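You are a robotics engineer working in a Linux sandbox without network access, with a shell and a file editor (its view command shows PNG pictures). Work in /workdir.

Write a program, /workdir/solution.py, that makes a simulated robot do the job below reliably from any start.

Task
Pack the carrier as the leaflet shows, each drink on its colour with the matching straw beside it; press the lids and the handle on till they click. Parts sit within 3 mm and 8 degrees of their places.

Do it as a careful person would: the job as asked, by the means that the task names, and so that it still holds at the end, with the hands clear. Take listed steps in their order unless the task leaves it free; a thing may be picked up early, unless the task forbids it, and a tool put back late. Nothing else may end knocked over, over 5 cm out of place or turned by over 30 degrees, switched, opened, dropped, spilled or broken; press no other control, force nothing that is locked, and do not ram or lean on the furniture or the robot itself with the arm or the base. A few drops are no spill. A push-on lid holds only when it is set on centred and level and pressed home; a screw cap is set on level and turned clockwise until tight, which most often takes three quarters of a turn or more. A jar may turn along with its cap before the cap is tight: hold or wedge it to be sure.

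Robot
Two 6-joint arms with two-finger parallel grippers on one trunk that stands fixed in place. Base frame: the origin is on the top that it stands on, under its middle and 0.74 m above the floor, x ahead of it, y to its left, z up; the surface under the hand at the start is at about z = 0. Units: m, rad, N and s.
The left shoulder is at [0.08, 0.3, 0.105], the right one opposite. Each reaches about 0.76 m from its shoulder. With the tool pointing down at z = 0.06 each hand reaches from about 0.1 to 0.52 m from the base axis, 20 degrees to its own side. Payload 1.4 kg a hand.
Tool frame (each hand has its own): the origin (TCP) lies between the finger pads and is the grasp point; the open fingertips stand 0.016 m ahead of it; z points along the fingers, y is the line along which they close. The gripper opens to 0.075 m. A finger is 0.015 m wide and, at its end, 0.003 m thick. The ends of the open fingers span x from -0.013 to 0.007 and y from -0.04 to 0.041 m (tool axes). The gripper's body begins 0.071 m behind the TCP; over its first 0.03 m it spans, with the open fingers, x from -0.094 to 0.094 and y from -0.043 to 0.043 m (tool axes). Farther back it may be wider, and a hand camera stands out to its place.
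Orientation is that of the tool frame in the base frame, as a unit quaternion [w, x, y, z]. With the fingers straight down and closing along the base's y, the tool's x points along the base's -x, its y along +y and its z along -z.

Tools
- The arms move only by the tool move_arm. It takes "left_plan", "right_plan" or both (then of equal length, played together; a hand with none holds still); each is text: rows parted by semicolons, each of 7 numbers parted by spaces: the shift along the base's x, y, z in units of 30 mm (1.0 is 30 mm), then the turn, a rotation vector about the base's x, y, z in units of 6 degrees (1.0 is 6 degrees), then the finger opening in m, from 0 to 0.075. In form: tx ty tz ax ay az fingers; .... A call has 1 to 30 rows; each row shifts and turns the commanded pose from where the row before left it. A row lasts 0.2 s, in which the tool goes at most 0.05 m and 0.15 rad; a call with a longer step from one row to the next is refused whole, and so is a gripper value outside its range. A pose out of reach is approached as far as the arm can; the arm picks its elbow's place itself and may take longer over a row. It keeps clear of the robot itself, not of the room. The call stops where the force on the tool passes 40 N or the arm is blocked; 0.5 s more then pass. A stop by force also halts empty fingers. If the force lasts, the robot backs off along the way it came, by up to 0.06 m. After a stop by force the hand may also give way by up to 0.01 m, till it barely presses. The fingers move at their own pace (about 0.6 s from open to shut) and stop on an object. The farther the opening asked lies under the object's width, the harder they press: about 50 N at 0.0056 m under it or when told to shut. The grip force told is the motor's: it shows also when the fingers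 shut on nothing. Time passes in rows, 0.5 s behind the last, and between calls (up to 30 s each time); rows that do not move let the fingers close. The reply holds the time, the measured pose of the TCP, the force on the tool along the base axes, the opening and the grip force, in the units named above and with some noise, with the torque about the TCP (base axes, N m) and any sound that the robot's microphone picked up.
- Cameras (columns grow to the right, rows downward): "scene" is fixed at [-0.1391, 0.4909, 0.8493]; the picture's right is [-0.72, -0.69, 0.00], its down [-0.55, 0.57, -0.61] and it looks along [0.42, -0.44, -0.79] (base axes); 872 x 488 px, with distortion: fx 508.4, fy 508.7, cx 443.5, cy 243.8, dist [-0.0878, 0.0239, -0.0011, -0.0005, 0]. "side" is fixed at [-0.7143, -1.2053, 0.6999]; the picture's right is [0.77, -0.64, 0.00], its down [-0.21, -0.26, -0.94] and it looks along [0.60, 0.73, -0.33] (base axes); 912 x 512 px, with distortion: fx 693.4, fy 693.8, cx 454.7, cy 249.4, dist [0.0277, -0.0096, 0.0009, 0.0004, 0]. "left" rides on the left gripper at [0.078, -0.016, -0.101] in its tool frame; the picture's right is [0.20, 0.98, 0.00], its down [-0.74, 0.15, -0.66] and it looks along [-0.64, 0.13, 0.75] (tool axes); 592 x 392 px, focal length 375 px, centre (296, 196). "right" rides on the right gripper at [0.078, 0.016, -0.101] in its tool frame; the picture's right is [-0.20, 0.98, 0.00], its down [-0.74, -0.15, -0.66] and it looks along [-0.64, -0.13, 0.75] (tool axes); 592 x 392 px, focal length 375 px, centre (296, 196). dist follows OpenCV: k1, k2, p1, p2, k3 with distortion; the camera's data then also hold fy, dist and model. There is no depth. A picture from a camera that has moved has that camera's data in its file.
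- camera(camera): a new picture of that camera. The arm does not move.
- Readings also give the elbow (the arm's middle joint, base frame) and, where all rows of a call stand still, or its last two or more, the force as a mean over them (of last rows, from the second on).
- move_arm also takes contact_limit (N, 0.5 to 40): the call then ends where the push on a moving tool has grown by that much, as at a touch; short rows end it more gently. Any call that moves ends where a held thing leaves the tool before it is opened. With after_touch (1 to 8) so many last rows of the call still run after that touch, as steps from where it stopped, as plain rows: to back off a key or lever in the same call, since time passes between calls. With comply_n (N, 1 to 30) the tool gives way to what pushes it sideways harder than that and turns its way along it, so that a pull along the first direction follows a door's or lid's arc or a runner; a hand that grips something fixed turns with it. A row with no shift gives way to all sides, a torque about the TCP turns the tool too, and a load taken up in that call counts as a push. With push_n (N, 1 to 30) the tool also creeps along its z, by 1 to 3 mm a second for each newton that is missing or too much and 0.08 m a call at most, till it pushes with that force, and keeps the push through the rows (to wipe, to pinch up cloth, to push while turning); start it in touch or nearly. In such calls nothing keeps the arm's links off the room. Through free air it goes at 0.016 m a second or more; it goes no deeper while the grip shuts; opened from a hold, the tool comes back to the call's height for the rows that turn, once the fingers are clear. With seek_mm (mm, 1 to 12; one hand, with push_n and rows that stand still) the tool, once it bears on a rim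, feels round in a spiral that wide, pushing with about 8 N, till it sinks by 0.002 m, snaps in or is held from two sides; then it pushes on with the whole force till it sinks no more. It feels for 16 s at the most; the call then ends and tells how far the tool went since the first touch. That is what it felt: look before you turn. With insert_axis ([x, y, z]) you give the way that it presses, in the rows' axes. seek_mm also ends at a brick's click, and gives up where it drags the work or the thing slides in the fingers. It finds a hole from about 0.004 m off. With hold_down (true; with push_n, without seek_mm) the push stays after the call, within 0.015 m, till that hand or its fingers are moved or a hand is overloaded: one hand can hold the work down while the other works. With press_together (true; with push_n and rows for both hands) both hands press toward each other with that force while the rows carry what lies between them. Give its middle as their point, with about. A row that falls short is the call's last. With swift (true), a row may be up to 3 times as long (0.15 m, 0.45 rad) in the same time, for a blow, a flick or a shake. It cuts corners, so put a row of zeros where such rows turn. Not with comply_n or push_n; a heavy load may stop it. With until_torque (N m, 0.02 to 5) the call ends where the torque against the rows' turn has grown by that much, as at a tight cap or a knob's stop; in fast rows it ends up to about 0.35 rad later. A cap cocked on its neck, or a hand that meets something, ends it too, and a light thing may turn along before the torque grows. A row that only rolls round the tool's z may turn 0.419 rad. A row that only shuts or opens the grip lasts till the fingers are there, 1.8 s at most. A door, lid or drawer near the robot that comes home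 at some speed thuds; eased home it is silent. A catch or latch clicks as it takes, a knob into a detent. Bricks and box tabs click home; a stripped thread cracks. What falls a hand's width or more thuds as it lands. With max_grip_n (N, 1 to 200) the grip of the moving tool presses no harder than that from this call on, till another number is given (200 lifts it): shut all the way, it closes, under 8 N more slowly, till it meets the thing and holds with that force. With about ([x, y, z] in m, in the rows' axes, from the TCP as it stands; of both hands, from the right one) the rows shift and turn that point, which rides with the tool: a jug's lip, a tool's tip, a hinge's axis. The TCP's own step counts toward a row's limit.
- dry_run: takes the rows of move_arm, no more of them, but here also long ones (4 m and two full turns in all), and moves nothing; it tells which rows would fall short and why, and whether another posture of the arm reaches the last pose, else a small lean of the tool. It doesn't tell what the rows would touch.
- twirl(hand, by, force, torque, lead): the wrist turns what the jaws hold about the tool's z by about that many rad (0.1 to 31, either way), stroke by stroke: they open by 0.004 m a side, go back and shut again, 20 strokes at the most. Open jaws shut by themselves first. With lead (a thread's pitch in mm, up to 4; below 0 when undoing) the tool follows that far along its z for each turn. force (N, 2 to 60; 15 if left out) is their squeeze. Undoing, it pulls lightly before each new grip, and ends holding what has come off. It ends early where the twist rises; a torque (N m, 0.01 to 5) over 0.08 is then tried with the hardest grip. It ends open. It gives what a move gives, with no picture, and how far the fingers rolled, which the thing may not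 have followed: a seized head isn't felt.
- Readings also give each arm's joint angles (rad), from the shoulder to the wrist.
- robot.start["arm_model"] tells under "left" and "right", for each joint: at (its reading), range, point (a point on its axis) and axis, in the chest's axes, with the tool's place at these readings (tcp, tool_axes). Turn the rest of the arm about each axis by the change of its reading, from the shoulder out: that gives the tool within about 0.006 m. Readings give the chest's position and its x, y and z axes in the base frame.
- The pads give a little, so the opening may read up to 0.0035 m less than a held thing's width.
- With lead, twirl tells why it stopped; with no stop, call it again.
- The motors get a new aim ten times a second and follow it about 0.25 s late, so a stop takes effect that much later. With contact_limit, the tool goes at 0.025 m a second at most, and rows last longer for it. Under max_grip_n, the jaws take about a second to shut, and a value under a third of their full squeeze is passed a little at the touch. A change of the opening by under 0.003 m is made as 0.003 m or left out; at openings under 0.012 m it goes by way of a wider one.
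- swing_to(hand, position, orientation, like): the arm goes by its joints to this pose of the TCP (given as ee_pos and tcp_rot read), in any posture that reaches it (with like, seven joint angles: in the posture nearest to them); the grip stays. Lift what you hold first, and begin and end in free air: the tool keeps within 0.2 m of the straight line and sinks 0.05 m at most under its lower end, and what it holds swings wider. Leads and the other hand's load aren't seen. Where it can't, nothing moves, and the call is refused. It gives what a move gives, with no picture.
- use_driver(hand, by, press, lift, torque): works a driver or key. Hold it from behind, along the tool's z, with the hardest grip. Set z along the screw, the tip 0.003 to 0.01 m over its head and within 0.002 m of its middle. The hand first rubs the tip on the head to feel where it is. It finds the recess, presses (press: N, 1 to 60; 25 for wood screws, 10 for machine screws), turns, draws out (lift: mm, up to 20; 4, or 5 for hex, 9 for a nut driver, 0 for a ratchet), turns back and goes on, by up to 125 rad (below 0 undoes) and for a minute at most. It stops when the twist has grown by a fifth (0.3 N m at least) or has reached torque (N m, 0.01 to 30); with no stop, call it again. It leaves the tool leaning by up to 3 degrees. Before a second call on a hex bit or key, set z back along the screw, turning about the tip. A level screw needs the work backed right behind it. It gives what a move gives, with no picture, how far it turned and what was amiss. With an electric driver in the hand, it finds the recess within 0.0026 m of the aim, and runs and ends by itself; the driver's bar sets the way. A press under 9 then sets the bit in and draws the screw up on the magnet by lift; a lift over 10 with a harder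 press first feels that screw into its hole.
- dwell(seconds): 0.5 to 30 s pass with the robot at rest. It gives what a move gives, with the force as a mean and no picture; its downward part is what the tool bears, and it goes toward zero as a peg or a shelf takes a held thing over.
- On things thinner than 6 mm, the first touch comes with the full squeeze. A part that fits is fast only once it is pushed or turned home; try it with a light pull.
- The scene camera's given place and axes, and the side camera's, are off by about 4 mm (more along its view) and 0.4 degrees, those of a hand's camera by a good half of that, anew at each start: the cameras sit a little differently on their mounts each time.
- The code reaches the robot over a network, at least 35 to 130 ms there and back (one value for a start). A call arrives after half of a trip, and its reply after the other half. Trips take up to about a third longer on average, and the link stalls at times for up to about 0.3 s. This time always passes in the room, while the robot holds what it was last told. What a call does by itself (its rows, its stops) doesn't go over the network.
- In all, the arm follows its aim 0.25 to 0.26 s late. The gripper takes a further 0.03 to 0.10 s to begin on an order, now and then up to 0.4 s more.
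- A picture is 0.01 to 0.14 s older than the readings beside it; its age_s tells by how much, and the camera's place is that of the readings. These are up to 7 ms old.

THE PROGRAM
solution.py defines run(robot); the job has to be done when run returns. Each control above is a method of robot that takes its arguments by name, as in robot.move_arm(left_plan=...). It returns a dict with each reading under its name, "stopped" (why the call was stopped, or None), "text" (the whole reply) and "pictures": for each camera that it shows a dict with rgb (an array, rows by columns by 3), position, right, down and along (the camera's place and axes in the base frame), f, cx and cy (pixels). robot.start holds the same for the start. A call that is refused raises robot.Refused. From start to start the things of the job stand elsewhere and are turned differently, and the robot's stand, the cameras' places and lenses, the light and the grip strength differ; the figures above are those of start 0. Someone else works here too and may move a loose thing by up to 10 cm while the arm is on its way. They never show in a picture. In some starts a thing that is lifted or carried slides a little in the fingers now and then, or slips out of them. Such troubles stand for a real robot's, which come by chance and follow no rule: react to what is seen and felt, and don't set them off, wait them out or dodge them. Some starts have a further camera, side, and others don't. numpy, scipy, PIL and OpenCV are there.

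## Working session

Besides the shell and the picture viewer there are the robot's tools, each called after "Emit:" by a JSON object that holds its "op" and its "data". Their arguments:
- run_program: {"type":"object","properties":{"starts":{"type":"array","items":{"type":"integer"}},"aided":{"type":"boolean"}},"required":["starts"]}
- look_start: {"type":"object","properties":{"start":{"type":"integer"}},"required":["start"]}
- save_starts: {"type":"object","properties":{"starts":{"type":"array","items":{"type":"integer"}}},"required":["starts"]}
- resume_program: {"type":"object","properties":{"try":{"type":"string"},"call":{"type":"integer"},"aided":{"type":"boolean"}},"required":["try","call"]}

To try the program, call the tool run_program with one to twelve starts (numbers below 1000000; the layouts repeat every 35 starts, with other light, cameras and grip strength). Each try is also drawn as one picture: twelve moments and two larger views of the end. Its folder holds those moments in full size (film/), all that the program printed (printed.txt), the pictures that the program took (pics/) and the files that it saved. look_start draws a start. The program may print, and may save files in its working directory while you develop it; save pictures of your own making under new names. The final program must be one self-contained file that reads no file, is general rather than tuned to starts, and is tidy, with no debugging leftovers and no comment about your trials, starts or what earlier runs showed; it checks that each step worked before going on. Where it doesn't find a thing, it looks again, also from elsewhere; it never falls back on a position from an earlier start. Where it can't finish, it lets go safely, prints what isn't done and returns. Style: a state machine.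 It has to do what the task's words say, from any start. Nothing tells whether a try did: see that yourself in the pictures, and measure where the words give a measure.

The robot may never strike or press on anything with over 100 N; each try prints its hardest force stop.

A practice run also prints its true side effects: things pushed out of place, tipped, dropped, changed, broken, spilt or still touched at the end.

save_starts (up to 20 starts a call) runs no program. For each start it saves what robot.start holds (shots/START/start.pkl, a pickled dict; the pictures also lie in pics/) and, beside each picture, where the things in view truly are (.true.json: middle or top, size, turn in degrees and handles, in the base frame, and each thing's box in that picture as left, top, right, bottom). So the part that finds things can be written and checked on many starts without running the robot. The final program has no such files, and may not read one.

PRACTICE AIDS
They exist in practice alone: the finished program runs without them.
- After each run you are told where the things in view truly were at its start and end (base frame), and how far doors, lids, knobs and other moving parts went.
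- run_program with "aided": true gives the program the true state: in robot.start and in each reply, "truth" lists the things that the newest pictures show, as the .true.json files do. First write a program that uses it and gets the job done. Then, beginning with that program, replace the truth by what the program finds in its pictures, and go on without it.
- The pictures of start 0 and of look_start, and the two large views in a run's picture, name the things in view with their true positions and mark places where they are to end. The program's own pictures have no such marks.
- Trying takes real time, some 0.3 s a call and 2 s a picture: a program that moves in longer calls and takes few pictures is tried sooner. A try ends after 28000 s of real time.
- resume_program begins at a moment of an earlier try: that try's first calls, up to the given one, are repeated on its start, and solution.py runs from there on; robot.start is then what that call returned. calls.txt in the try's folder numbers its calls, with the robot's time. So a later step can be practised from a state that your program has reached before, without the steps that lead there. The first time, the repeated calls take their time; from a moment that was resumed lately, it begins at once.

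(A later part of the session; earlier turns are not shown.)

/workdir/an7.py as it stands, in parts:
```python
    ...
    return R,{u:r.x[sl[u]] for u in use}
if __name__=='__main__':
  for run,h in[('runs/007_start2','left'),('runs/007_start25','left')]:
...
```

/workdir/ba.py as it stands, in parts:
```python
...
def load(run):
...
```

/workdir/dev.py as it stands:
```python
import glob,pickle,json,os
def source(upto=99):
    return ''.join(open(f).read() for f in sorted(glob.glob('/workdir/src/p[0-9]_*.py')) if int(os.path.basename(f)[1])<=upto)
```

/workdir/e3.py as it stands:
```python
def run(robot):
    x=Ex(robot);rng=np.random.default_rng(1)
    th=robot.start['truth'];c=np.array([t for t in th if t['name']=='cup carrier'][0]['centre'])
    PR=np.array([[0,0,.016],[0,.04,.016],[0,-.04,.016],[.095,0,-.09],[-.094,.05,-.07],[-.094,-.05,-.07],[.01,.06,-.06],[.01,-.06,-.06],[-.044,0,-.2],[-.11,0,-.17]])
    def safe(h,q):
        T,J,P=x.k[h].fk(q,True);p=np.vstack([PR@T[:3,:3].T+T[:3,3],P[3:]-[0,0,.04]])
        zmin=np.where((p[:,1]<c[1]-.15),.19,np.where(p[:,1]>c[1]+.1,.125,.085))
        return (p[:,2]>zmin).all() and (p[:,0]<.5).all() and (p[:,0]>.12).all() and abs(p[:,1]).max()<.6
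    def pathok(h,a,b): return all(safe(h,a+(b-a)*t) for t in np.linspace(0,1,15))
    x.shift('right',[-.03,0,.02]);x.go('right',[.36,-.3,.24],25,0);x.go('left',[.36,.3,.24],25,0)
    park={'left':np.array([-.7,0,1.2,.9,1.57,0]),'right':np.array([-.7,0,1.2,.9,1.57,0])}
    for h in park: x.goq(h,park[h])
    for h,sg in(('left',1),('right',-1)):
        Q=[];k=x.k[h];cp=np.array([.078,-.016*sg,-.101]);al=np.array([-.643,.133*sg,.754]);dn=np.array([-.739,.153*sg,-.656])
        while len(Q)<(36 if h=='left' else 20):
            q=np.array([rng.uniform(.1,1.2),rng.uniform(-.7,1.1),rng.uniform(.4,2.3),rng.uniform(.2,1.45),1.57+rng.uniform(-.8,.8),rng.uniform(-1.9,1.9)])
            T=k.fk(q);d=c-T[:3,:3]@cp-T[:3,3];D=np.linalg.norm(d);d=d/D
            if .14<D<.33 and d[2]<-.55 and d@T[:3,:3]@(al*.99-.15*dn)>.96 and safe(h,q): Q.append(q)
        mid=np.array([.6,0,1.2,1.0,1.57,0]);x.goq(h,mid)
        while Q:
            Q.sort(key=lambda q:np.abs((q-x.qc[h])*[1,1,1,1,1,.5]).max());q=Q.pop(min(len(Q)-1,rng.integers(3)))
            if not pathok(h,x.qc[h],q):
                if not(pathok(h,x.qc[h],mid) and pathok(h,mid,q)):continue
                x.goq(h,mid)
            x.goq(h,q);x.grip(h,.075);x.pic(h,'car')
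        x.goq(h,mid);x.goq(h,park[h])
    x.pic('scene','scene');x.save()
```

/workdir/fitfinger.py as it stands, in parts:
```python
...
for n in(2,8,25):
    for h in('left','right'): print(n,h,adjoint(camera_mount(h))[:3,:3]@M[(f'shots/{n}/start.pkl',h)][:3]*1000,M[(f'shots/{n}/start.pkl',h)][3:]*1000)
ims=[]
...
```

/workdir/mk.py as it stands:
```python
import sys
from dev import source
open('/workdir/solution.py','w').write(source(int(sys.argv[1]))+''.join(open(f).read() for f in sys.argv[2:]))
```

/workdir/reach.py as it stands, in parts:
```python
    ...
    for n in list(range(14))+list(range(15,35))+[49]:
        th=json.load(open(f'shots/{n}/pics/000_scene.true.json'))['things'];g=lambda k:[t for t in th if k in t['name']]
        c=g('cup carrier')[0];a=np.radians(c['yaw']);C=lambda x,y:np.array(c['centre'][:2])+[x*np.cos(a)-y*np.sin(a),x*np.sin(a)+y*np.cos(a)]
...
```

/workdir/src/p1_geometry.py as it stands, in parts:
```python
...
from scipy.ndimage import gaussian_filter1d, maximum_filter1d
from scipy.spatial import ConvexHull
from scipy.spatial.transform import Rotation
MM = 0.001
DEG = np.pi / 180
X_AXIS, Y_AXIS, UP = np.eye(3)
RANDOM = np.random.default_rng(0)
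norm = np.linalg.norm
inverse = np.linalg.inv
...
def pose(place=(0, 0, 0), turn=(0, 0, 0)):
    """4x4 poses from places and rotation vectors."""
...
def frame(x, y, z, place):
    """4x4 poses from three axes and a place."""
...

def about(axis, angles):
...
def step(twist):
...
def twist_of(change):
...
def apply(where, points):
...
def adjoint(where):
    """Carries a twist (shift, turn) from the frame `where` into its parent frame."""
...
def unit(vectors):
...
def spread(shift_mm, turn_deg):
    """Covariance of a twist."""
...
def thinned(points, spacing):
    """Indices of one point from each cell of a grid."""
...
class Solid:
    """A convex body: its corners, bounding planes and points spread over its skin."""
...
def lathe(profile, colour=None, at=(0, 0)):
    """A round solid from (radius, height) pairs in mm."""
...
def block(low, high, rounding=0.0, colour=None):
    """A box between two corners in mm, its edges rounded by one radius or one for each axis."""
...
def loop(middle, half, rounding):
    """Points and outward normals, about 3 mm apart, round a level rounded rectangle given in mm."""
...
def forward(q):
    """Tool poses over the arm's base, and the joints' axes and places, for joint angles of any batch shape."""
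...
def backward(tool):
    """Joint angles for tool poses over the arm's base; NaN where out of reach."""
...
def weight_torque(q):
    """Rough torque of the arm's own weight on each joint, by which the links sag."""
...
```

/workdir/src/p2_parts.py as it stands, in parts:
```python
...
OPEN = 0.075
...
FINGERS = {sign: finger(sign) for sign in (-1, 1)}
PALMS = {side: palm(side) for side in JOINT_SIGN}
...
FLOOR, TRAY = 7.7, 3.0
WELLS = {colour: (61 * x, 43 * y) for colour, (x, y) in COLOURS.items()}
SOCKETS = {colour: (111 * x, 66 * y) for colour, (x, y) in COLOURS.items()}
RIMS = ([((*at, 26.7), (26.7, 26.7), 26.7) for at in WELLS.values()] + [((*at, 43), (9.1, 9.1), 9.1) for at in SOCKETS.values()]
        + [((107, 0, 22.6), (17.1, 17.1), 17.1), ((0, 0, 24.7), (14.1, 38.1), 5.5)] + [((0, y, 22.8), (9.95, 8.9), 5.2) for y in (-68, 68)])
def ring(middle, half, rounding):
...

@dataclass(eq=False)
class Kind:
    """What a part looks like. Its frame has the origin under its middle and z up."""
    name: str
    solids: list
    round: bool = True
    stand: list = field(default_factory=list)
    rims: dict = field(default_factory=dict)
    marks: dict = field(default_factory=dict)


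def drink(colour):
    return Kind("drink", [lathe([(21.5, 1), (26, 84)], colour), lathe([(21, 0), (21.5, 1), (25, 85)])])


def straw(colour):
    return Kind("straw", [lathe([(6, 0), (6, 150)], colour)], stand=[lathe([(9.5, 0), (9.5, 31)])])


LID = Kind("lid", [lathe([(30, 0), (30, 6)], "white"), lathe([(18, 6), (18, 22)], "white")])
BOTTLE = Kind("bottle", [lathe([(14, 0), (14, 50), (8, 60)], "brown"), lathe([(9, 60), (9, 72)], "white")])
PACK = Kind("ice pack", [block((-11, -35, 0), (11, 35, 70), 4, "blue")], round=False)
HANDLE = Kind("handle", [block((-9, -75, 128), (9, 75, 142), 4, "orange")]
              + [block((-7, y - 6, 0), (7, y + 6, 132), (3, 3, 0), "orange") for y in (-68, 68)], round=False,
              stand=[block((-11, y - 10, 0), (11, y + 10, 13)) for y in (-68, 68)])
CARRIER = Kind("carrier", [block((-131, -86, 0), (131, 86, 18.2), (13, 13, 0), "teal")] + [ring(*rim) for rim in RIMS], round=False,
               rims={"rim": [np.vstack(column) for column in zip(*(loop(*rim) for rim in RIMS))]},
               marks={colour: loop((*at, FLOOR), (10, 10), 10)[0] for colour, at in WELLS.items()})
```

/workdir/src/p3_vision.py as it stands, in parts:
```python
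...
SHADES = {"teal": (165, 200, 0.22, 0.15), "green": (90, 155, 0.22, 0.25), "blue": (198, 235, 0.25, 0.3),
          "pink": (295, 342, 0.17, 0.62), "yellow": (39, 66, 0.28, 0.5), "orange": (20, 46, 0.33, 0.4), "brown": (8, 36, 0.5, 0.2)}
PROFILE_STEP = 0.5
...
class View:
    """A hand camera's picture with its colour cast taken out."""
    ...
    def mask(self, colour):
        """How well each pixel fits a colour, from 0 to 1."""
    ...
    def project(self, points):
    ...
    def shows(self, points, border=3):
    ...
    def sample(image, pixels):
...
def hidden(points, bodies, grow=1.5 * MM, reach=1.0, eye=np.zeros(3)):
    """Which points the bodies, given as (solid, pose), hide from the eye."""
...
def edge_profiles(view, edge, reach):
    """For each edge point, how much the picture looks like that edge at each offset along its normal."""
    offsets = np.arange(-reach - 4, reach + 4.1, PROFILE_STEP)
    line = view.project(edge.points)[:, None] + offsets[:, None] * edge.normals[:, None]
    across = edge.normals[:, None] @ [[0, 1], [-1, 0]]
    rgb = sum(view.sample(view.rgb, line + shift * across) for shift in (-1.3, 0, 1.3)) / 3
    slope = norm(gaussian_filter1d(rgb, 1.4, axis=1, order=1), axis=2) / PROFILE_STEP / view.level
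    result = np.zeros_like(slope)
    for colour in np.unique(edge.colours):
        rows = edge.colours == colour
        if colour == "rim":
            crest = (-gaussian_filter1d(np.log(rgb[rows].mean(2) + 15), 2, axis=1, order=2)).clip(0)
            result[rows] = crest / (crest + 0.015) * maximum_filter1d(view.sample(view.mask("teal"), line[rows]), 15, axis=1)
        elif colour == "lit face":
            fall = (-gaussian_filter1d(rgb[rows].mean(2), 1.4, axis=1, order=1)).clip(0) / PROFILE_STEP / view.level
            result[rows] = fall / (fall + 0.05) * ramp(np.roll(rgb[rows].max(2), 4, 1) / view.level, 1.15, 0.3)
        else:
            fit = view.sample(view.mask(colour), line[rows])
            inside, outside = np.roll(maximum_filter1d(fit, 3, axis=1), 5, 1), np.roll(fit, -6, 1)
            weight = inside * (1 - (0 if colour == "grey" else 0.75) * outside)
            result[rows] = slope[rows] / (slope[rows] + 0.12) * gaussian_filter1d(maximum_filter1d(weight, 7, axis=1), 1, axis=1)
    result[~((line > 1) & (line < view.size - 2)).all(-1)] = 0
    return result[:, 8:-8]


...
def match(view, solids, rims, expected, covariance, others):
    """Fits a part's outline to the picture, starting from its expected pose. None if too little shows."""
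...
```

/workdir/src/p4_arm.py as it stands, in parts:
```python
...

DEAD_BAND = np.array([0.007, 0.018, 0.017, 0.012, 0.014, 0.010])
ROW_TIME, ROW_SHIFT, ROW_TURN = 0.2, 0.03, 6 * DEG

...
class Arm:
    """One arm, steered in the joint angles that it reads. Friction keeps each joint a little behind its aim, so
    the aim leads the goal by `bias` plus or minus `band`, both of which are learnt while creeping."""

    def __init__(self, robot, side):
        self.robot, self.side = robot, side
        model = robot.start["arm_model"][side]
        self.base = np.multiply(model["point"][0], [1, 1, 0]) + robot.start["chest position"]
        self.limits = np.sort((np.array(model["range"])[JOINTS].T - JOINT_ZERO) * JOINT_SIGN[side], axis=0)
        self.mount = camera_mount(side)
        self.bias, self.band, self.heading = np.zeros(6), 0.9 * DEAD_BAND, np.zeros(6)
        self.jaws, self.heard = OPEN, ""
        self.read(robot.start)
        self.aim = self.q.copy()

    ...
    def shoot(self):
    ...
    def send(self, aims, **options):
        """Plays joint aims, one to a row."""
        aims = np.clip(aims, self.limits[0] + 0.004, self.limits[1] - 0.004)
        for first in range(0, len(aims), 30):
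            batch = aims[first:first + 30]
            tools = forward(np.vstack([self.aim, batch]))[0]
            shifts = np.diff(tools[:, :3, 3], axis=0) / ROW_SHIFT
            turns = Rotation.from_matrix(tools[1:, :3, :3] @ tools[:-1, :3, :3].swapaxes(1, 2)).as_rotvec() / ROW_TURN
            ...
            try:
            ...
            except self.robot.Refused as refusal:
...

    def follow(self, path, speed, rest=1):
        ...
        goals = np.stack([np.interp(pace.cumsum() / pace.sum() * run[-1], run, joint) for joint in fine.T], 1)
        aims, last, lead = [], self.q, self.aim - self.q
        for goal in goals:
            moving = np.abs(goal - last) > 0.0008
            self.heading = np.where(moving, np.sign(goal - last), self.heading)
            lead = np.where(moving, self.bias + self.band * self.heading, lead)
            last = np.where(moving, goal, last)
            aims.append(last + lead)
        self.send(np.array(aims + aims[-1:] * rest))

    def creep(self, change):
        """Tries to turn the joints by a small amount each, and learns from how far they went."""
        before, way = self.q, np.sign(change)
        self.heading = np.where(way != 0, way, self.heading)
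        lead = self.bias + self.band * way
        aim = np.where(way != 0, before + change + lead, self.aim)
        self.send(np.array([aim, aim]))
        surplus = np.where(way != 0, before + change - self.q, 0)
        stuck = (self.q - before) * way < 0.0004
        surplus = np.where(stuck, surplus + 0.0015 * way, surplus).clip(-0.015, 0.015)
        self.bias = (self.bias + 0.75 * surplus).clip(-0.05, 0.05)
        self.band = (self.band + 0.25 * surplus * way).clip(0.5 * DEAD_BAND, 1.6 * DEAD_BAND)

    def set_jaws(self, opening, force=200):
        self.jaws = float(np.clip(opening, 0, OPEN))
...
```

```bash
cd /workdir
python - <<'EOF'
s=open('src/p4_arm.py').read()
s=s.replace('''DEAD_BAND = np.array([0.007, 0.018, 0.017, 0.012, 0.014, 0.010])
''','''STIFFNESS = np.array([80, 80, 80, 10, 10, 10])
FRICTION_LAG = np.array([0.005, 0.016, 0.009, 0.009, 0.010, 0.008])
LEAST_SLIP = np.array([0.003, 0.004, 0.007, 0.005, 0.003, 0.004])
''')
s=s.replace('''    """One arm, steered in the joint angles that it reads. Friction keeps each joint a little behind its aim, so
    the aim leads the goal by `bias` plus or minus `band`, both of which are learnt while creeping."""''','''    """One arm, steered in the joint angles that it reads. Friction keeps each joint behind its aim, so the aim
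    leads the goal by FRICTION_LAG in the direction of travel, plus a bias that is learnt as the arm moves."""''')
s=s.replace("self.bias, self.band, self.heading = np.zeros(6), 0.9 * DEAD_BAND, np.zeros(6)","self.bias = np.zeros(6)")
a=s.index("        aims, last, lead = [], self.q");b=s.index("    def set_jaws")
s=s[:a]+'''        aims, last, lead = [], self.q, self.aim - self.q
        for goal in goals:
            moving = np.abs(goal - last) > 0.002
            lead = np.where(moving, self.bias + FRICTION_LAG * np.sign(goal - last), lead)
            last = np.where(moving, goal, last)
            aims.append(last + lead)
        self.send(np.array(aims + aims[-1:] * rest))

    def creep(self, change):
        """Turns the joints with a non-zero change by about that much, and learns from how far they went."""
        goal, way = self.q + change, np.sign(change)
        aim = goal + self.bias + FRICTION_LAG * way
        aim = np.where((aim - self.aim) * way > LEAST_SLIP, aim, self.aim + LEAST_SLIP * way)
        self.send(aim[None])
        slipped = (self.q - goal + change) * way > 0.002
        self.bias += 0.3 * slipped * (aim - self.q - FRICTION_LAG * way - self.bias).clip(-0.012, 0.012)

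    def relax(self):
        """Takes the strain off the joints where they are."""
        self.send(np.linspace(self.aim, self.q + self.bias, int(np.abs(self.aim - self.q).max() / 0.02) + 2)[1:])

'''+s[b:]
s=s.replace('''        aims = np.clip(aims, self.limits[0] + 0.004, self.limits[1] - 0.004)
''','''        knots = np.vstack([self.aim, np.clip(aims, self.limits[0] + 0.004, self.limits[1] - 0.004)])
        tools = forward(knots)[0]
        sizes = np.maximum(norm(np.diff(tools[:, :3, 3], axis=0), axis=1) / 0.045, norm(np.diff(tools[:, :3, :3], axis=0), axis=(1, 2)) / 0.19)
        aims = np.vstack([np.linspace(a, b, int(size) + 2)[1:] for a, b, size in zip(knots, knots[1:], sizes)])
''').replace('"""Plays joint aims, one to a row."""','"""Plays joint aims, one to a row unless that would be too long a step."""')
open('src/p4_arm.py','w').write(s)

s=open('src/p2_parts.py').read()
a=s.index("@dataclass(eq=False)")
s=s[:a]+'''@dataclass(eq=False)
class Grip:
    """A place to hold a part (mm), the axis that the fingers close along, the width there, and how much it is disliked."""
    point: tuple
    axis: np.ndarray
    width: float
    cost: float = 0.0


@dataclass(eq=False)
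class Kind:
    """A sort of part. Its frame has the origin under its middle and z up; the first solid is the one searched for."""
    name: str
    solids: list
    grips: list = field(default_factory=list)
    round: bool = True
    squeeze: float = 25.0                        # N
    max_tilt: float = 25 * DEG                   # while carried
    depth: float = 0.0                           # how far it goes down into its seat
    press: float = 0.0                           # N to press it home, if it clicks
    stand: list = field(default_factory=list)    # the sleeves it is handed out in
    rims: dict = field(default_factory=dict)     # level edges that are no part of its silhouette
    marks: dict = field(default_factory=dict)    # points of another colour


def lit_face(radius, height):
    return {"lit face": loop((0, 0, height), (radius, radius), radius)}


def drink(colour):
    return Kind("drink", [lathe([(22, 1.8), (26.2, 81.4)], colour), lathe([(20, 1.8), (25, 85)], "clear")], [Grip((0, 0, 72), Y_AXIS, 53)],
                squeeze=15, max_tilt=10 * DEG, depth=19 * MM, rims=lit_face(26.2, 81.4))


def straw(colour):
    return Kind("straw", [lathe([(6, 0), (6, 150)], colour)], [Grip((0, 0, z), Y_AXIS, 12, (z - 70) / 100) for z in (70, 85, 100, 115, 135)],
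                squeeze=15, max_tilt=50 * DEG, depth=35.3 * MM, stand=[lathe([(9.5, 0), (9.5, 31)])])


LID = Kind("lid", [lathe([(29.6, 7.7), (29.6, 8.3)], "white"), lathe([(20, 8), (17.7, 22.3)], "white"), lathe([(29, 0), (28, 7)])],
           [Grip((0, 0, z), Y_AXIS, 39, (z - 25) / 10) for z in (25.5, 28)], depth=6 * MM, press=32, rims=lit_face(17.7, 22.3))
BOTTLE = Kind("bottle", [lathe([(14, 0), (14, 51), (10.5, 59)], "brown"), lathe([(9, 59), (9, 72)], "white")],
              [Grip((0, 0, 53), Y_AXIS, 28), Grip((0, 0, 76), Y_AXIS, 18, 1.0)], depth=15 * MM)
PACK = Kind("ice pack", [block((-11.2, -35.3, 0), (11.2, 35.3, 70), 5.5, "blue")], [Grip((0, 0, z), X_AXIS, 22, (z - 58) / 20) for z in (58, 68)],
            round=False, depth=17 * MM)
HANDLE = Kind("handle", [block((-9.2, -75, 125), (9.2, 75, 142.5), 5.3, "orange")]
              + [block((-7, y - 6, 0), (7, y + 6, 132), (2, 2, 0), "orange") for y in (-68, 68)],
              [Grip((0, y, 134), X_AXIS, 18, (y / 35) ** 2) for y in (0, -25, 25, -50, 50)] + [Grip((0, y, 134), UP, 17, 1 + (y / 35) ** 2) for y in (0, -30, 30)],
              round=False, squeeze=200, max_tilt=60 * DEG, depth=15 * MM, press=34, stand=[block((-11, y - 10, 0), (11, y + 10, 13)) for y in (-68, 68)])
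CARRIER = Kind("carrier", [block((-131, -86, 0), (131, 86, 18.2), (13, 13, 0), "teal")] + [ring(*rim) for rim in RIMS], round=False,
               rims={"rim": [np.vstack(column) for column in zip(*(loop(*rim) for rim in RIMS))]},
               marks={colour: loop((*at, FLOOR), (8, 8), 8)[0] for colour, at in WELLS.items()})


'''
s=s.replace(''', lathe([(20, 1.8), (25, 85)], "clear")]''',''', lathe([(20, 80), (23, 85)])]''')
open('src/p2_parts.py','w').write(s)

s=open('src/p3_vision.py').read()
s=s.replace('''            inside, outside = np.roll(maximum_filter1d(fit, 3, axis=1), 5, 1), np.roll(fit, -6, 1)
''','''            inside, outside = np.roll(maximum_filter1d(fit, 7, axis=1), 7, 1), np.roll(fit, -6, 1)
''').replace('"yellow": (39, 66, 0.28, 0.5)','"yellow": (33, 66, 0.25, 0.5)').replace("offsets = np.arange(-reach - 4, reach + 4.1, PROFILE_STEP)","offsets = np.arange(-reach - 6, reach + 6.1, PROFILE_STEP)").replace("return result[:, 8:-8]","return result[:, 12:-12]")
s=s.rstrip()+'''


def colour_score(view, kind, poses, taken):
    """For poses in the camera's frame: how far the part's colours fill its outline, and stop at it."""
    def read(colour, points):
        pixels = view.project(points)
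        known = view.shows(points) & (view.sample(taken, pixels) < 0.5)
        return np.where(known, view.sample(view.mask(colour), pixels), 0.25)

    inside, outside = [], []
    for solid in kind.solids:
        if solid.colour:
            skin = solid.skin[RANDOM.permutation(len(solid.skin))[:40]]
            inside.append(read(solid.colour, apply(poses, solid.middle + 0.8 * (skin - solid.middle))).mean(1))
            outward = solid.normals[(skin @ solid.normals.T - solid.offsets).argmax(1)]
            halo = apply(poses, skin + 7 * MM * outward)
            sideways = np.abs((unit(halo) * (outward @ poses[:, :3, :3].swapaxes(1, 2))).sum(-1)) < 0.45
            outside.append((read(solid.colour, halo) * sideways).sum(1) / (sideways.sum(1) + 1))
    inside += [read(colour, apply(poses, points)).mean(1) for colour, points in kind.marks.items()]
    return np.mean(inside, 0) - 0.6 * outside[0]


def likely_poses(view, camera, kind, rests, taken):
    """The few poses on the table, in one of the resting poses given, that the part's colours suggest."""
    anchor = kind.solids[0]
    rows, columns = np.nonzero((view.mask(anchor.colour) * (1 - taken))[::4, ::4] > 0.5)
    rays = np.c_[(np.c_[columns, rows] * 4 - view.centre) / view.focal, np.ones(len(rows))] @ camera[:3, :3].T
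    rays = rays[unit(rays)[:, 2] < -0.15]
    poses = []
    for rest in rests:
        middle = apply(rest, anchor.middle[None])[0]
        places = camera[:3, 3] + rays * (middle[2] - camera[2, 3]) / rays[:, 2:]
        places = places[(places[:, 0] > 0.03) & (places[:, 0] < 0.56) & (np.abs(places[:, 1]) < 0.85)] * [1, 1, 0]
        spins = np.zeros(1) if kind.round and rest[2, 2] ** 2 > 0.9 else np.arange(0, 180 if not kind.marks and rest[2, 2] > 0.9 else 360, 8) * DEG
        places = places[thinned(places, (3 if len(spins) == 1 else 9 if kind.marks else 6) * MM)]
        poses.append((pose(places)[:, None] @ about(UP, spins) @ pose(-middle * [1, 1, 0]) @ rest).reshape(-1, 4, 4))
    poses = np.concatenate(poses)
    if not len(poses):
        return []
    scores = np.concatenate([colour_score(view, kind, inverse(camera) @ poses[k:k + 5000], taken) for k in range(0, len(poses), 5000)])
    best = []
    while len(best) < 4 and scores.max() > 0.3:
        best.append(poses[scores.argmax()])
        scores[norm(apply(poses, anchor.corners[::16]) - apply(best[-1], anchor.corners[::16]), axis=2).max(1) < 0.025] = 0
    return best


'''
open('src/p3_vision.py','w').write(s)
EOF
cat > src/p5_belief.py <<'EOF'
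# ---------------------------------------------------------------- what the robot believes

# For each arm the filter holds five groups of six numbers, given here as (mean, standard deviation).
OFFSET, SAG, WOBBLE, BASE, MOUNT = (np.arange(6) + 6 * k for k in range(5))
ARM_PRIOR = np.hstack([[np.zeros(6), [15, 12, 15, 45, 35, 40]],                  # joint offsets, mrad
                       [[0, 0.7, 0, 5, 8.5, -4], [0, 0.4, 1.2, 2, 2, 3]],        # sag, mrad per N m
                       [np.zeros(6), [0.8, 0.8, 0.8, 1.5, 1.5, 1.5]],            # joint errors that change with posture, mrad
                       [[6, 0, -3, 0, -15, 0], [8, 4, 4, 10, 8, 0]],             # the arm's base, mm and mrad
                       [np.zeros(6), [1.2, 1.2, 3.2, 4, 4, 4]]]) / 1000          # the camera's mount, mm and mrad
BACKLASH = np.array([-3.5, -0.9, 0, -0.5, -1, -1.3]) / 1000
PICTURE_NOISE = spread(0.2, 0.08)
LINK_RADII = np.array([0.05] * 3 + [0.042] * 7 + [0.036] * 8 + [0.038] * 3)


@dataclass(eq=False)
class Thing:
    """A part. Its pose `local` is given in its parent: the table (None), an arm's tool or another part."""
    name: str
    kind: Kind
    slot: np.ndarray = None
    parent: object = None
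    local: np.ndarray = None
    in_stand: bool = False
    sightings: int = 0
    missing: bool = False
    seen_at: int = -1

    @property
    def solids(self):
        return self.kind.solids + self.kind.stand * self.in_stand


def link_spheres(places):
    """Centres of the spheres that cover an arm up to its hand, from its joints' places."""
    root, shoulder, elbow, bend, swivel, _ = np.moveaxis(places, -2, 0)
    return np.concatenate([np.linspace(root - 0.08 * UP, root, 3, axis=-2), np.linspace(shoulder, elbow, 7, axis=-2),
                           np.linspace(elbow, bend, 8, axis=-2), np.linspace(bend, swivel, 3, axis=-2)], -2)


def hand_bodies(side, opening):
    """The hand's solids with their poses in the tool frame."""
    return [(solid, pose(sign * opening / 2 * Y_AXIS)) for sign in FINGERS for solid in FINGERS[sign]] + [(solid, np.eye(4)) for solid in PALMS[side]]


BALL = block((-36,) * 3, (36,) * 3, 35.9)
OPEN_FINGERS = Kind("fingers", [Solid(apply(where, solid.corners) / MM, "grey") for solid, where in hand_bodies("left", OPEN)[:4]])


class Belief:
    """An iterated Kalman filter over both arms' calibration and all parts' poses."""

    def __init__(self, arms, things):
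        self.arms, self.things = arms, things
        self.carrier = next(thing for thing in things if thing.kind is CARRIER)
        self.slots = {arm: np.arange(30) + 30 * k for k, arm in enumerate(arms)}
        for k, thing in enumerate(things):
            thing.slot = np.arange(6) + 30 * len(arms) + 6 * k
        self.state, deviations = np.c_[np.tile(ARM_PRIOR, len(arms)), np.zeros((2, 6 * len(things)))]
        self.covariance = np.diag(deviations ** 2)
        self.last_joints = {arm: arm.q for arm in arms}
        self.carrier_views = dict.fromkeys(arms, 0)
        self.finger_views = dict.fromkeys(arms, 0)
        self.empty_stands = []
        self.looks = 0

    def part(self, arm, group):
        return self.state[self.slots[arm][group]]

    def joint_error(self, arm, q):
        return self.part(arm, OFFSET) + self.part(arm, WOBBLE) + self.part(arm, SAG) * weight_torque(q)

    def joints(self, arm):
        """The arm's true joint angles."""
        return arm.q + self.joint_error(arm, arm.q) + BACKLASH * np.tanh((arm.aim - arm.q) / 0.004)

    def readings(self, arm, q):
        """What the arm reads at true joint angles."""
        return q - self.joint_error(arm, q - self.joint_error(arm, q))

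    def base(self, arm):
        return pose(arm.base) @ step(self.part(arm, BASE))

    def where(self, node):
        """The pose of the table (None), an arm's tool or a part."""
        if isinstance(node, Arm):
            return self.base(node) @ forward(self.joints(node))[0]
        return np.eye(4) if node is None else self.where(node.parent) @ node.local @ step(self.state[node.slot])

    def camera(self, arm):
        return self.where(arm) @ arm.mount @ step(self.part(arm, MOUNT))

    def rates(self, node):
        """The twist, in the table's frame, that each number of the state gives a node."""
        if isinstance(node, Thing):
            result = self.rates(node.parent)
            result[:, node.slot] = adjoint(self.where(node))
            return result
        result = np.zeros((6, len(self.state)))
        if node is not None:
            _, axes, places = forward(self.joints(node))
            base, slots = adjoint(self.base(node)), self.slots[node]
            screws = base @ np.c_[np.cross(places, axes), axes].T
            result[:, slots[:24]] = np.c_[screws, screws * weight_torque(node.q), screws, base]
        return result

    def relative(self, arm, node):
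        """A node's pose in an arm's camera, and how the state moves it there."""
        where, camera = self.where(node), self.camera(arm)
        rates = self.rates(node) - self.rates(arm)
        rates[:, self.slots[arm][MOUNT]] -= adjoint(camera)
        return inverse(camera) @ where, adjoint(inverse(where)) @ rates

    def doubt(self, thing, other):
        """Standard deviations of a part's pose relative to another node, in the part's own frame."""
        rates = adjoint(inverse(self.where(thing))) @ (self.rates(thing) - self.rates(other))
        return np.sqrt(np.diag(rates @ self.covariance @ rates.T).clip(0))

    def put(self, thing, parent, local, covariance):
        thing.parent, thing.local, thing.missing = parent, local, False
        self.state[thing.slot] = self.covariance[thing.slot] = self.covariance[:, thing.slot] = 0
        self.loosen(thing, covariance)

    def loosen(self, thing, covariance):
        self.covariance[np.ix_(thing.slot, thing.slot)] += covariance

    def known(self):
        return [thing for thing in self.things if thing.local is not None]

    def bodies(self, without=(), eye=None):
        """Everything that can hide something, as (solid, pose)."""
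        result = list(self.empty_stands)
        for thing in self.known():
            if thing not in without and not thing.missing:
                where = self.where(thing)
                result += [(solid, where) for solid in thing.solids]
        for arm in self.arms:
            if arm not in without:
                tool = self.where(arm)
                result += [(solid, tool @ where) for solid, where in hand_bodies(arm.side, arm.opening)[:5 if arm is eye else None]]
                if arm is not eye:
                    result += [(BALL, where) for where in self.base(arm) @ pose(link_spheres(forward(self.joints(arm))[2]))]
        return result

    def slack(self, thing):
        """How far a part may have been shifted unnoticed."""
        if isinstance(thing.parent, Arm):
            to_part = adjoint(inverse(thing.local))
            return to_part @ spread((4, 0.7, 5), (1.5, 7, 1.5)) @ to_part.T
        if thing.parent is not None:
            return spread((2, 2, 3), (3, 3, 0 if thing.kind.round else 3))
        to_part = adjoint(pose(turn=-twist_of(thing.local)[3:]))
        tilt = 1.0 if thing.in_stand else 0.0
        return to_part @ spread((5, 5, 0), (tilt, tilt, 2 if thing.kind is CARRIER else 6)) @ to_part.T

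    def fit(self, view, arm, thing, bodies):
        expected, rates = self.relative(arm, thing)
        covariance = rates @ self.covariance @ rates.T + PICTURE_NOISE + self.slack(thing)
        return match(view, thing.solids, thing.kind.rims, expected, covariance, bodies)

    def absorb(self, arm, node, found):
        """Takes a match into the state, first loosening a part that has evidently moved."""
        soften = inverse(np.eye(6) + found.information @ PICTURE_NOISE)
        information, start = soften @ found.information, self.state.copy()

        def evidence(covariance):
            blend = np.eye(6) + information @ covariance
            return 0.5 * pull @ covariance @ np.linalg.solve(blend, pull) - 0.5 * np.linalg.slogdet(blend)[1]

        for turn in range(3):
            expected, rates = self.relative(arm, node)
            pull = soften @ found.pull + information @ (twist_of(inverse(expected) @ found.where) + rates @ (self.state - start))
            tight = rates @ self.covariance @ rates.T
            if turn == 0 and isinstance(node, Thing) and evidence(tight + self.slack(node)) > evidence(tight) + 2.5:
                self.loosen(node, self.slack(node))
            gain = self.covariance @ rates.T @ inverse(np.eye(6) + information @ rates @ self.covariance @ rates.T)
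            self.state = start + gain @ pull
        self.covariance -= gain @ information @ rates @ self.covariance
        self.covariance = (self.covariance + self.covariance.T) / 2

    def travel(self, arm):
        """Forgets the posture-bound joint errors as far as the arm has moved."""
        keep = np.exp(-np.abs(arm.q - self.last_joints[arm]).max() / 0.5 - 0.03)
        slots = self.slots[arm][WOBBLE]
        self.last_joints[arm] = arm.q
        self.state[slots] *= keep
        self.covariance[slots] *= keep
        self.covariance[:, slots] *= keep
        self.covariance[slots, slots] += (1 - keep ** 2) * ARM_PRIOR[1, WOBBLE] ** 2

    def sight_fingers(self, view, arm):
        expected, rates = self.relative(arm, arm)
        palm = [(PALMS[arm.side][0], expected)]
        found = match(view, OPEN_FINGERS.solids, {}, expected, rates @ self.covariance @ rates.T + PICTURE_NOISE, palm)
        if found and found.support > 0.55:
            self.absorb(arm, arm, found)
            self.finger_views[arm] += 1

    def seen_from(self, arm, without):
        to_camera = inverse(self.camera(arm))
        return [(solid, to_camera @ where) for solid, where in self.bodies(without, arm)]

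    def sight(self, view, arm, thing):
        """Checks a known part against a picture."""
        anchor = apply(inverse(self.camera(arm)) @ self.where(thing), thing.kind.solids[0].skin)
        if not view.shows(anchor, -30).any() or anchor[:, 2].min() > 0.65:
            return
        found = self.fit(view, arm, thing, self.seen_from(arm, [thing]))
        if found and found.support > 0.45:
            self.absorb(arm, thing, found)
            self.count_sighting(arm, thing)
        elif found and found.count > 50 and found.support < 0.3:
            thing.missing = True

    def count_sighting(self, arm, thing):
        thing.sightings, thing.missing, thing.seen_at = thing.sightings + 1, False, self.looks
        self.carrier_views[arm] += thing is self.carrier

    def search(self, view, arm, thing):
        """Looks all over a picture for a part whose place isn't known."""
        riders = [other for other in self.known() if other is thing or self.rides_on(other, thing)]
        taken = np.zeros(view.size[::-1], np.float32)
        bodies = self.seen_from(arm, riders)
        for solid, where in self.seen_from(arm, riders + [self.carrier]):
            corners = apply(where, solid.corners)
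            if corners[:, 2].min() > 0.01:
                cv2.fillConvexPoly(taken, cv2.convexHull(np.rint(view.project(corners)).astype(np.int32)), 1.0)
        before = thing.parent, thing.local, thing.in_stand, self.state.copy(), self.covariance.copy()
        loose = thing is not self.carrier
        prior = spread((7, 7, (2 if thing.sightings else 0.7) * loose), (0.3 * loose, 0.3 * loose, 0))
        best = None
        for guess in likely_poses(view, self.camera(arm), thing.kind, [pose(TRAY * MM * UP * loose)], taken):
            self.put(thing, None, guess, prior)
            self.loosen(thing, self.slack(thing) * (4 if loose else 9))
            thing.in_stand = bool(thing.kind.stand)
            found = self.fit(view, arm, thing, bodies)
            if found and found.count > 45 and found.support > max(0.6, best[1].support if best else 0):
                if colour_score(view, thing.kind, found.where[None], taken)[0] > 0.4:
                    best = guess, found
        if best:
            self.put(thing, None, best[0], prior)
            self.loosen(thing, self.slack(thing) * 25)
            self.absorb(arm, thing, best[1])
            thing.sightings = 0
            self.count_sighting(arm, thing)
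        else:
            thing.parent, thing.local, thing.in_stand, self.state, self.covariance = before
            thing.missing = thing.local is not None

    def rides_on(self, thing, other):
        return isinstance(thing.parent, Thing) and (thing.parent is other or self.rides_on(thing.parent, other))

    def look(self, arm):
        """Takes a picture with an arm's camera and learns all it can from it."""
        view = View(arm.shoot())
        self.looks += 1
        self.travel(arm)
        if arm.opening > OPEN - 0.5 * MM and self.finger_views[arm] < 3:
            self.sight_fingers(view, arm)
        if self.carrier.local is not None:
            self.sight(view, arm, self.carrier)
        if self.carrier.local is None or self.carrier.missing:
            self.search(view, arm, self.carrier)
        if self.carrier_views[arm]:
            for thing in self.known():
                if thing is not self.carrier:
                    self.sight(view, arm, thing)
            for thing in self.things:
                if thing is not self.carrier and thing.parent is None and (thing.local is None or thing.missing):
                    self.search(view, arm, thing)
        return view


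EOF
cat > src/p6_plan.py <<'EOF'
# ---------------------------------------------------------------- planning

LEAFLET_FOOT, LEAFLET_LEAN, BACK_WALL = 0.515, 30 * DEG, 0.70
TALLEST = 0.16
FAR = 0.035
JOINT_WEIGHTS = np.array([0.35, 0.35, 0.35, 0.2, 0.2, 0.12])
BACK_OFF = 0.06


def room_gap(points):
    """Distance from the leaflet, which leans behind the work, and from the wall."""
    x, z = points[..., 0], points[..., 2]
    return np.minimum((LEAFLET_FOOT - x) * np.cos(LEAFLET_LEAN) + z * np.sin(LEAFLET_LEAN), BACK_WALL - x)


class Space:
    """What one arm has to keep clear of, as things stand."""

    def __init__(self, belief, arm, opening, held=None, ignore=(), floor=0.0):
        self.belief, self.arm, self.floor = belief, arm, floor
        self.base = belief.base(arm)
        self.limits = arm.limits + belief.part(arm, OFFSET)
        self.bodies = hand_bodies(arm.side, opening)
        self.held = None if held is None else inverse(belief.where(arm)) @ belief.where(held)
        self.max_tilt = held.kind.max_tilt if held else np.pi / 2
        if held:
            self.bodies += [(solid, self.held) for solid in held.kind.solids]
        balls = [(np.linspace((0, 0, 0), (0, 0, 0.6), 25), 0.04), (np.linspace(arm.base - 0.08 * UP, arm.base + 0.04 * UP, 4), 0.055)]
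        balls += [(apply(where, solid.skin), 0.0) for solid, where in belief.empty_stands]
        for thing in belief.known():
            if thing is not held and thing.parent is not arm:
                solids = thing.kind.stand * thing.in_stand if thing in ignore else thing.solids
                balls += [(apply(belief.where(thing), solid.skin), 0.0) for solid in solids]
        for other in belief.arms:
            if other is not arm and other not in ignore:
                balls.append((apply(belief.base(other), link_spheres(forward(belief.joints(other))[2])), LINK_RADII + 0.02))
                balls += [(apply(belief.where(other) @ where, solid.skin[::3]), 0.02) for solid, where in hand_bodies(other.side, other.opening)]
        self.points = np.vstack([points for points, _ in balls]).astype(np.float32)
        self.radii = np.concatenate([np.broadcast_to(radius, len(points)) for points, radius in balls]).astype(np.float32)
        kept = thinned(self.points, 6 * MM)
        kept = kept[self.points[kept, 2] > 0.012]
        self.points, self.radii = self.points[kept], self.radii[kept]

    def joints(self, tools):
        return backward(inverse(self.base) @ tools)

    def tools(self, q):
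        return self.base @ forward(q)[0]

    def play(self, q):
        """Distance from the nearest joint limit; negative out of reach."""
        return np.nan_to_num(np.minimum(q - self.limits[0], self.limits[1] - q).min(-1), nan=-1.0)

    def distances(self, centres):
        centres = centres.astype(np.float32)
        return np.sqrt(np.abs((centres ** 2).sum(1)[:, None] + (self.points ** 2).sum(1) - 2 * centres @ self.points.T)) - self.radii

    def clearance(self, q):
        """Distance from the nearest obstacle, up to FAR, for a list of postures."""
        if len(q) > 250:
            return np.concatenate([self.clearance(q[k:k + 250]) for k in range(0, len(q), 250)])
        tools, _, places = forward(q)
        tools, result = self.base @ tools, np.full(len(q), FAR)
        for k, (solid, local) in enumerate(self.bodies):
            where = tools @ local
            corners = apply(where, solid.corners[::len(solid.corners) // 30 + 1])
            floor = max(self.floor, 0.02 if 4 <= k < 8 else TRAY * MM)
            result = np.minimum(result, np.minimum(corners[..., 2] - floor, room_gap(corners)).min(1))
            rows, near = np.nonzero(self.distances(apply(where, solid.middle[None])[:, 0]) < solid.radius + result[:, None].clip(0))
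            local_points = np.einsum("ni,nij->nj", self.points[near] - where[rows, :3, 3], where[rows, :3, :3])
            np.minimum.at(result, rows, solid.gap(local_points) - self.radii[near])
        links = apply(self.base, link_spheres(places))
        for k in range(7, len(LINK_RADII), 1):
            gaps = np.minimum(self.distances(links[:, k]).min(1), np.minimum(room_gap(links[:, k]), links[:, k, 2] - self.floor))
            result = np.minimum(result, gaps - LINK_RADII[k])
        return result

    def effort(self, tools, least=2.5 * MM):
        """The cost of passing through poses (..., stage, 4, 4); infinite where one is out of reach or too tight."""
        q = self.joints(tools)
        play = self.play(q).min(-1)
        usable = play > 0.05
        gap = np.full(play.shape, -1.0)
        if usable.any():
            gap[usable] = self.clearance(q[usable].reshape(-1, 6)).reshape(usable.sum(), -1).min(1)
        strain = np.nan_to_num(0.3 * q[..., 0, 4] ** 2 + 0.08 * q[..., 0, 5] ** 2 + 2 * (0.9 - q[..., 2].min(-1)).clip(0) ** 2)
        return np.where(gap > least, 3 * (1 - gap / 0.016).clip(0) ** 2 + 2 * (1 - play / 0.2).clip(0) ** 2 + strain, np.inf)

    def route(self, start, goal):
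        """Via points from one posture to another, by a lazily checked road map; None if none is found."""
        ends = np.array([start, goal])
        end_tools, end_gaps = self.tools(ends), self.clearance(ends)
        end_tilt = 0 if self.held is None else np.arccos((end_tools @ self.held)[:, 2, 2].clip(-1, 1)).max()
        least_play = min(0.04, self.play(ends).min() - 1e-6)

        def free(q, margin):
            tools = self.tools(q)
            away = norm(tools[:, None, :3, 3] - end_tools[:, :3, 3], axis=2) + 0.05 * norm(q[:, None] - ends, axis=2)
            result = self.clearance(q) > np.minimum(margin, (end_gaps - 2 * MM + 8 * margin * away).min(1))
            if self.held is not None:
                result &= (tools @ self.held)[:, 2, 2] > np.cos(max(self.max_tilt, end_tilt + 3 * DEG))
            return result

        def open_road(a, b, margin):
            return free(np.linspace(a, b, int(norm((b - a) * JOINT_WEIGHTS) / 0.007) + 3), margin).all()

        for margin, count in ((0.022, 0), (0.022, 500), (0.015, 900), (0.008, 1500)):
            shares = RANDOM.uniform(-0.3, 1.3, (count, 1)).clip(0, 1)
            middles = self.tools(start + shares * (goal - start))
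            size = RANDOM.uniform(0.1, 1, (count, 1))
            middles[:, :3, :3] = Rotation.from_rotvec(RANDOM.normal(size=(count, 3)) * size * [self.max_tilt / 2, self.max_tilt / 2, 0.5]).as_matrix() @ middles[:, :3, :3]
            middles[:, :3, 3] += size * (RANDOM.normal(size=(count, 3)) * 0.06 + 0.1 * UP)
            lifts = np.linspace(0.02, 0.16, 8)[:, None, None]
            nodes = np.vstack([(ends - 3 * lifts * np.eye(6)[1]).reshape(-1, 6), self.joints(pose(lifts * UP) @ end_tools).reshape(-1, 6),
                               self.joints(middles)])
            nodes = nodes[self.play(nodes) > least_play]
            nodes = np.vstack([ends, nodes[free(nodes, margin)][:count // 5 + 32]])
            lengths = norm((nodes[:, None] - nodes) * JOINT_WEIGHTS, axis=2) + 0.03
            checked = set()
            for _ in range(count // 4 + 40):
                before = dijkstra(lengths, indices=0, return_predecessors=True)[1]
                if before[1] < 0:
                    break
                chain = [1]
                while chain[0]:
                    chain.insert(0, before[chain[0]])
                for a, b in zip(chain, chain[1:]):
                    if (a, b) not in checked and not open_road(nodes[a], nodes[b], margin):
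                        lengths[a, b] = lengths[b, a] = 0
                        lengths[[a, b]] *= 1.03
                        break
                    checked.add((a, b))
                else:
                    return nodes[chain[1:]]
        return None

    def viewpoints(self, targets, distances, shuns=None):
        """Postures from which the camera sees many of the target points, best first."""
        count = 12000
        aims = targets[RANDOM.integers(len(targets), size=count)]
        height, bearing = RANDOM.uniform(20 * DEG, 88 * DEG, count), RANDOM.uniform(0, 2 * np.pi, count)
        along = -np.c_[np.cos(height) * np.cos(bearing), np.cos(height) * np.sin(bearing), np.sin(height)]
        right = unit(np.cross(along, RANDOM.normal(size=(count, 3))))
        cameras = frame(right, np.cross(along, right), along, aims - along * RANDOM.uniform(*distances, (count, 1))) @ about(X_AXIS, -12 * DEG)
        q = self.joints(cameras @ inverse(self.arm.mount))
        usable = np.nonzero((self.play(q) > 0.1) & (np.abs(q[:, 4]) < 1.0) & (np.abs(q[:, 0]) < 1.7))[0][:700]
        usable = usable[self.clearance(q[usable]) > 0.025]
        q, cameras = q[usable], cameras[usable]
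        seen = apply(inverse(cameras), targets)
        across, down = np.moveaxis(seen[..., :2] / seen[..., 2:].clip(0.01), -1, 0)
        framed = (np.abs(across) < 0.7) & (down > -0.45) & ((down < -0.17) | (np.abs(across) < 0.2) & (down < 0.3))
        framed &= norm(seen, axis=2) < 1.3 * distances[1]
        worth = 1 / (1 + norm((q - self.belief.joints(self.arm)) * JOINT_WEIGHTS, axis=1))
        if shuns is not None:
            worth *= 0.3 + norm(np.cross(unit(targets.mean(0) - cameras[:, :3, 3]), shuns), axis=1) ** 2
        best = np.argsort(-framed.mean(1) * worth)[:25]
        bodies = self.belief.bodies([self.arm])
        shown = np.array([(framed[k] & ~hidden(targets + 0.02 * unit(cameras[k, :3, 3] - targets), bodies, 0.0, eye=cameras[k, :3, 3])).mean()
                          for k in best])
        return [(shown[k], q[best[k]]) for k in np.argsort(-shown * worth[best]) if shown[k] > 0]


def holds(kind):
    """All ways to hold a part: (tool pose in the part, grip, cost)."""
    result = []
    for grip, sign, angle in itertools.product(kind.grips, (1,) if kind.round else (1, -1), np.arange(-180, 180, 7.5) * DEG):
        y = sign * grip.axis
        z = -UP if abs(y[2]) < 0.5 else X_AXIS
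        tool = frame(np.cross(y, z), y, z, np.multiply(grip.point, MM)) @ about(Y_AXIS, -angle)
        skin = np.vstack([solid.skin for solid in kind.solids])
        gap = min(solid.gap(apply(inverse(tool @ where), skin)).min() for solid, where in hand_bodies("left", jaw_room(grip)))
        if gap > 0.5 * MM and tool[2, 2] < 0.2:
            lean = np.arccos(-tool[2, 2])
            result.append((tool, grip, grip.cost + (lean / (35 * DEG)) ** 2 * (2 if tool[2, 0] > 0 else 1)))
    return result


def jaw_room(grip):
    """The opening with which the fingers go round a part."""
    return min(OPEN, (grip.width + 20) * MM)


def spins(kind):
    return about(UP, np.arange(0, 360, 15 if kind.round else 180) * DEG)


def lift_height(thing):
    return 0.025 + max([solid.corners[:, 2].max() for solid in thing.kind.stand * thing.in_stand], default=0.0)


def pick_stages(tools, lift):
    """The poses that a hand passes through to take a part at the tool poses given."""
    return np.stack([tools, tools @ pose(-BACK_OFF * UP), tools @ pose(-BACK_OFF / 2 * UP), pose(lift * UP) @ tools], -3)


@dataclass
class Plan:
    """Who takes a part and how: the tool's pose in the part's frame at the pick."""
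    cost: float
    arm: Arm
    hold: np.ndarray
    grip: Grip


def plans(belief, thing, seat):
    """The ways to bring a part to its seat with one grip, cheapest first."""
    result, kind = [], thing.kind
    all_holds = holds(kind)
    for arm, grip in itertools.product(belief.arms, kind.grips):
        options = [(tool, cost) for tool, used, cost in all_holds if used is grip]
        if not options:
            continue
        tools = np.array([tool for tool, _ in options])[:, None]
        space = Space(belief, arm, jaw_room(grip), ignore=[thing, *belief.arms])
        turns = spins(kind) if kind.round else np.eye(4)[None]
        picks = space.effort(pick_stages(belief.where(thing) @ turns @ tools, lift_height(thing)))
        reached = np.isfinite(picks.min(1))
        puts = np.full(len(tools), np.inf)
        if reached.any():
            space = Space(belief, arm, (grip.width + 10) * MM, ignore=[thing, *belief.arms])
            puts[reached] = space.effort(pick_stages(seat @ spins(kind) @ tools[reached], kind.depth + 0.015)).min(1)
        for k, (tool, cost) in enumerate(options):
            if np.isfinite(puts[k]):
                result.append(Plan(cost + picks[k].min() + puts[k], arm, turns[picks[k].argmin()] @ tool, grip))
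    return sorted(result, key=lambda plan: plan.cost)


EOF
sed -i 's/^from scipy.spatial import ConvexHull/from scipy.sparse.csgraph import dijkstra\nfrom scipy.spatial import ConvexHull/' src/p1_geometry.py
cat > tplan.py <<'EOF'
from dev import *
exec(source(6));import time,sys
np.set_printoptions(precision=2,suppress=True,linewidth=200)
class R: Refused=Exception
def setup(n):
    r=R();r.start=pickle.load(open(f'shots/{n}/start.pkl','rb'));arms=[Arm(r,h) for h in('left','right')]
    TH=json.load(open(f'shots/{n}/pics/000_scene.true.json'))['things'];things=[];k=iter(['pink','green','yellow','blue']);k2=iter(['pink','green','yellow','blue']);W=[]
    for t in TH:
        nm=t['name'];c=''
        if 'jelly' in nm:c=next(k);K=drink(c)
        elif 'straw' in nm:c=next(k2);K=straw(c)
        else:K={'cup carrier':CARRIER,'drink lid':LID,'tall ice pack':PACK,'syrup bottle':BOTTLE,'carrier handle':HANDLE}[nm]
        things.append(Thing((c+' '+K.name).strip(),K));W.append(pose(t['centre'][:2]+[t['foot_top_z'][0]],[0,0,t['yaw']*DEG]))
    b=Belief(arms,things);b.state[:]=0
    for t,w in zip(things,W): b.put(t,None,w,np.zeros((6,6)));t.in_stand=bool(t.kind.stand)
    return b
if __name__=='__main__':
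  for n in map(int,sys.argv[1:]):
    b=setup(n);C=b.where(b.carrier);o='%d '%n;t0=time.time();wells=iter(WELLS.values())
    for name in('drink','lid','bottle','ice pack','straw','handle'):
        o+=' |'+name[:3]
        for t in[t for t in b.things if t.kind.name==name]:
            c=t.name.split()[0];xy=WELLS[c] if name=='drink' else next(wells) if name=='lid' else SOCKETS[c] if name=='straw' else(107,0) if name=='bottle' else(0,0)
            seat=C@pose(np.array([*xy,FLOOR+(79 if name=='lid' else 0)])*MM);P=plans(b,t,seat)
            if P: p=P[0];o+=' %s%.0f/%.1f'%(p.arm.side[0],np.degrees(np.arctan2(-p.hold[2,0],-p.hold[2,2])),p.cost)+('@%s%s'%(p.grip.point[1],'xyz'[p.grip.axis.argmax()]) if name=='handle' else '@%d'%p.grip.point[2] if name in('straw','bottle') else '')
            else:o+=' NONE'
            b.put(t,None,seat,np.zeros((6,6)));t.in_stand=False
    print(o,'%.0fs'%(time.time()-t0),flush=True)
EOF
timeout 500 python tplan.py 2 18
```

```text
2  |dri l15/0.2 l7/0.0 l15/0.2 l7/0.0 |lid r15/2.0 r22/2.1 l38/2.4 r22/2.0 |bot l15/1.3@76 |ice l15/1.1 |str r30/1.5@135 r22/1.1@135 r45/2.1@100 r30/1.2@115 |han r30/0.8@0x 9s
18  |dri l7/0.0 l7/0.1 l7/0.0 l7/0.0 |lid l7/1.7 l15/1.8 l15/1.8 l22/2.0 |bot l-7/0.7@53 |ice l15/1.3 |str r30/1.5@135 l30/1.6@115 r30/1.5@115 l30/1.2@85 |han l68/4.2@0x 10s
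```

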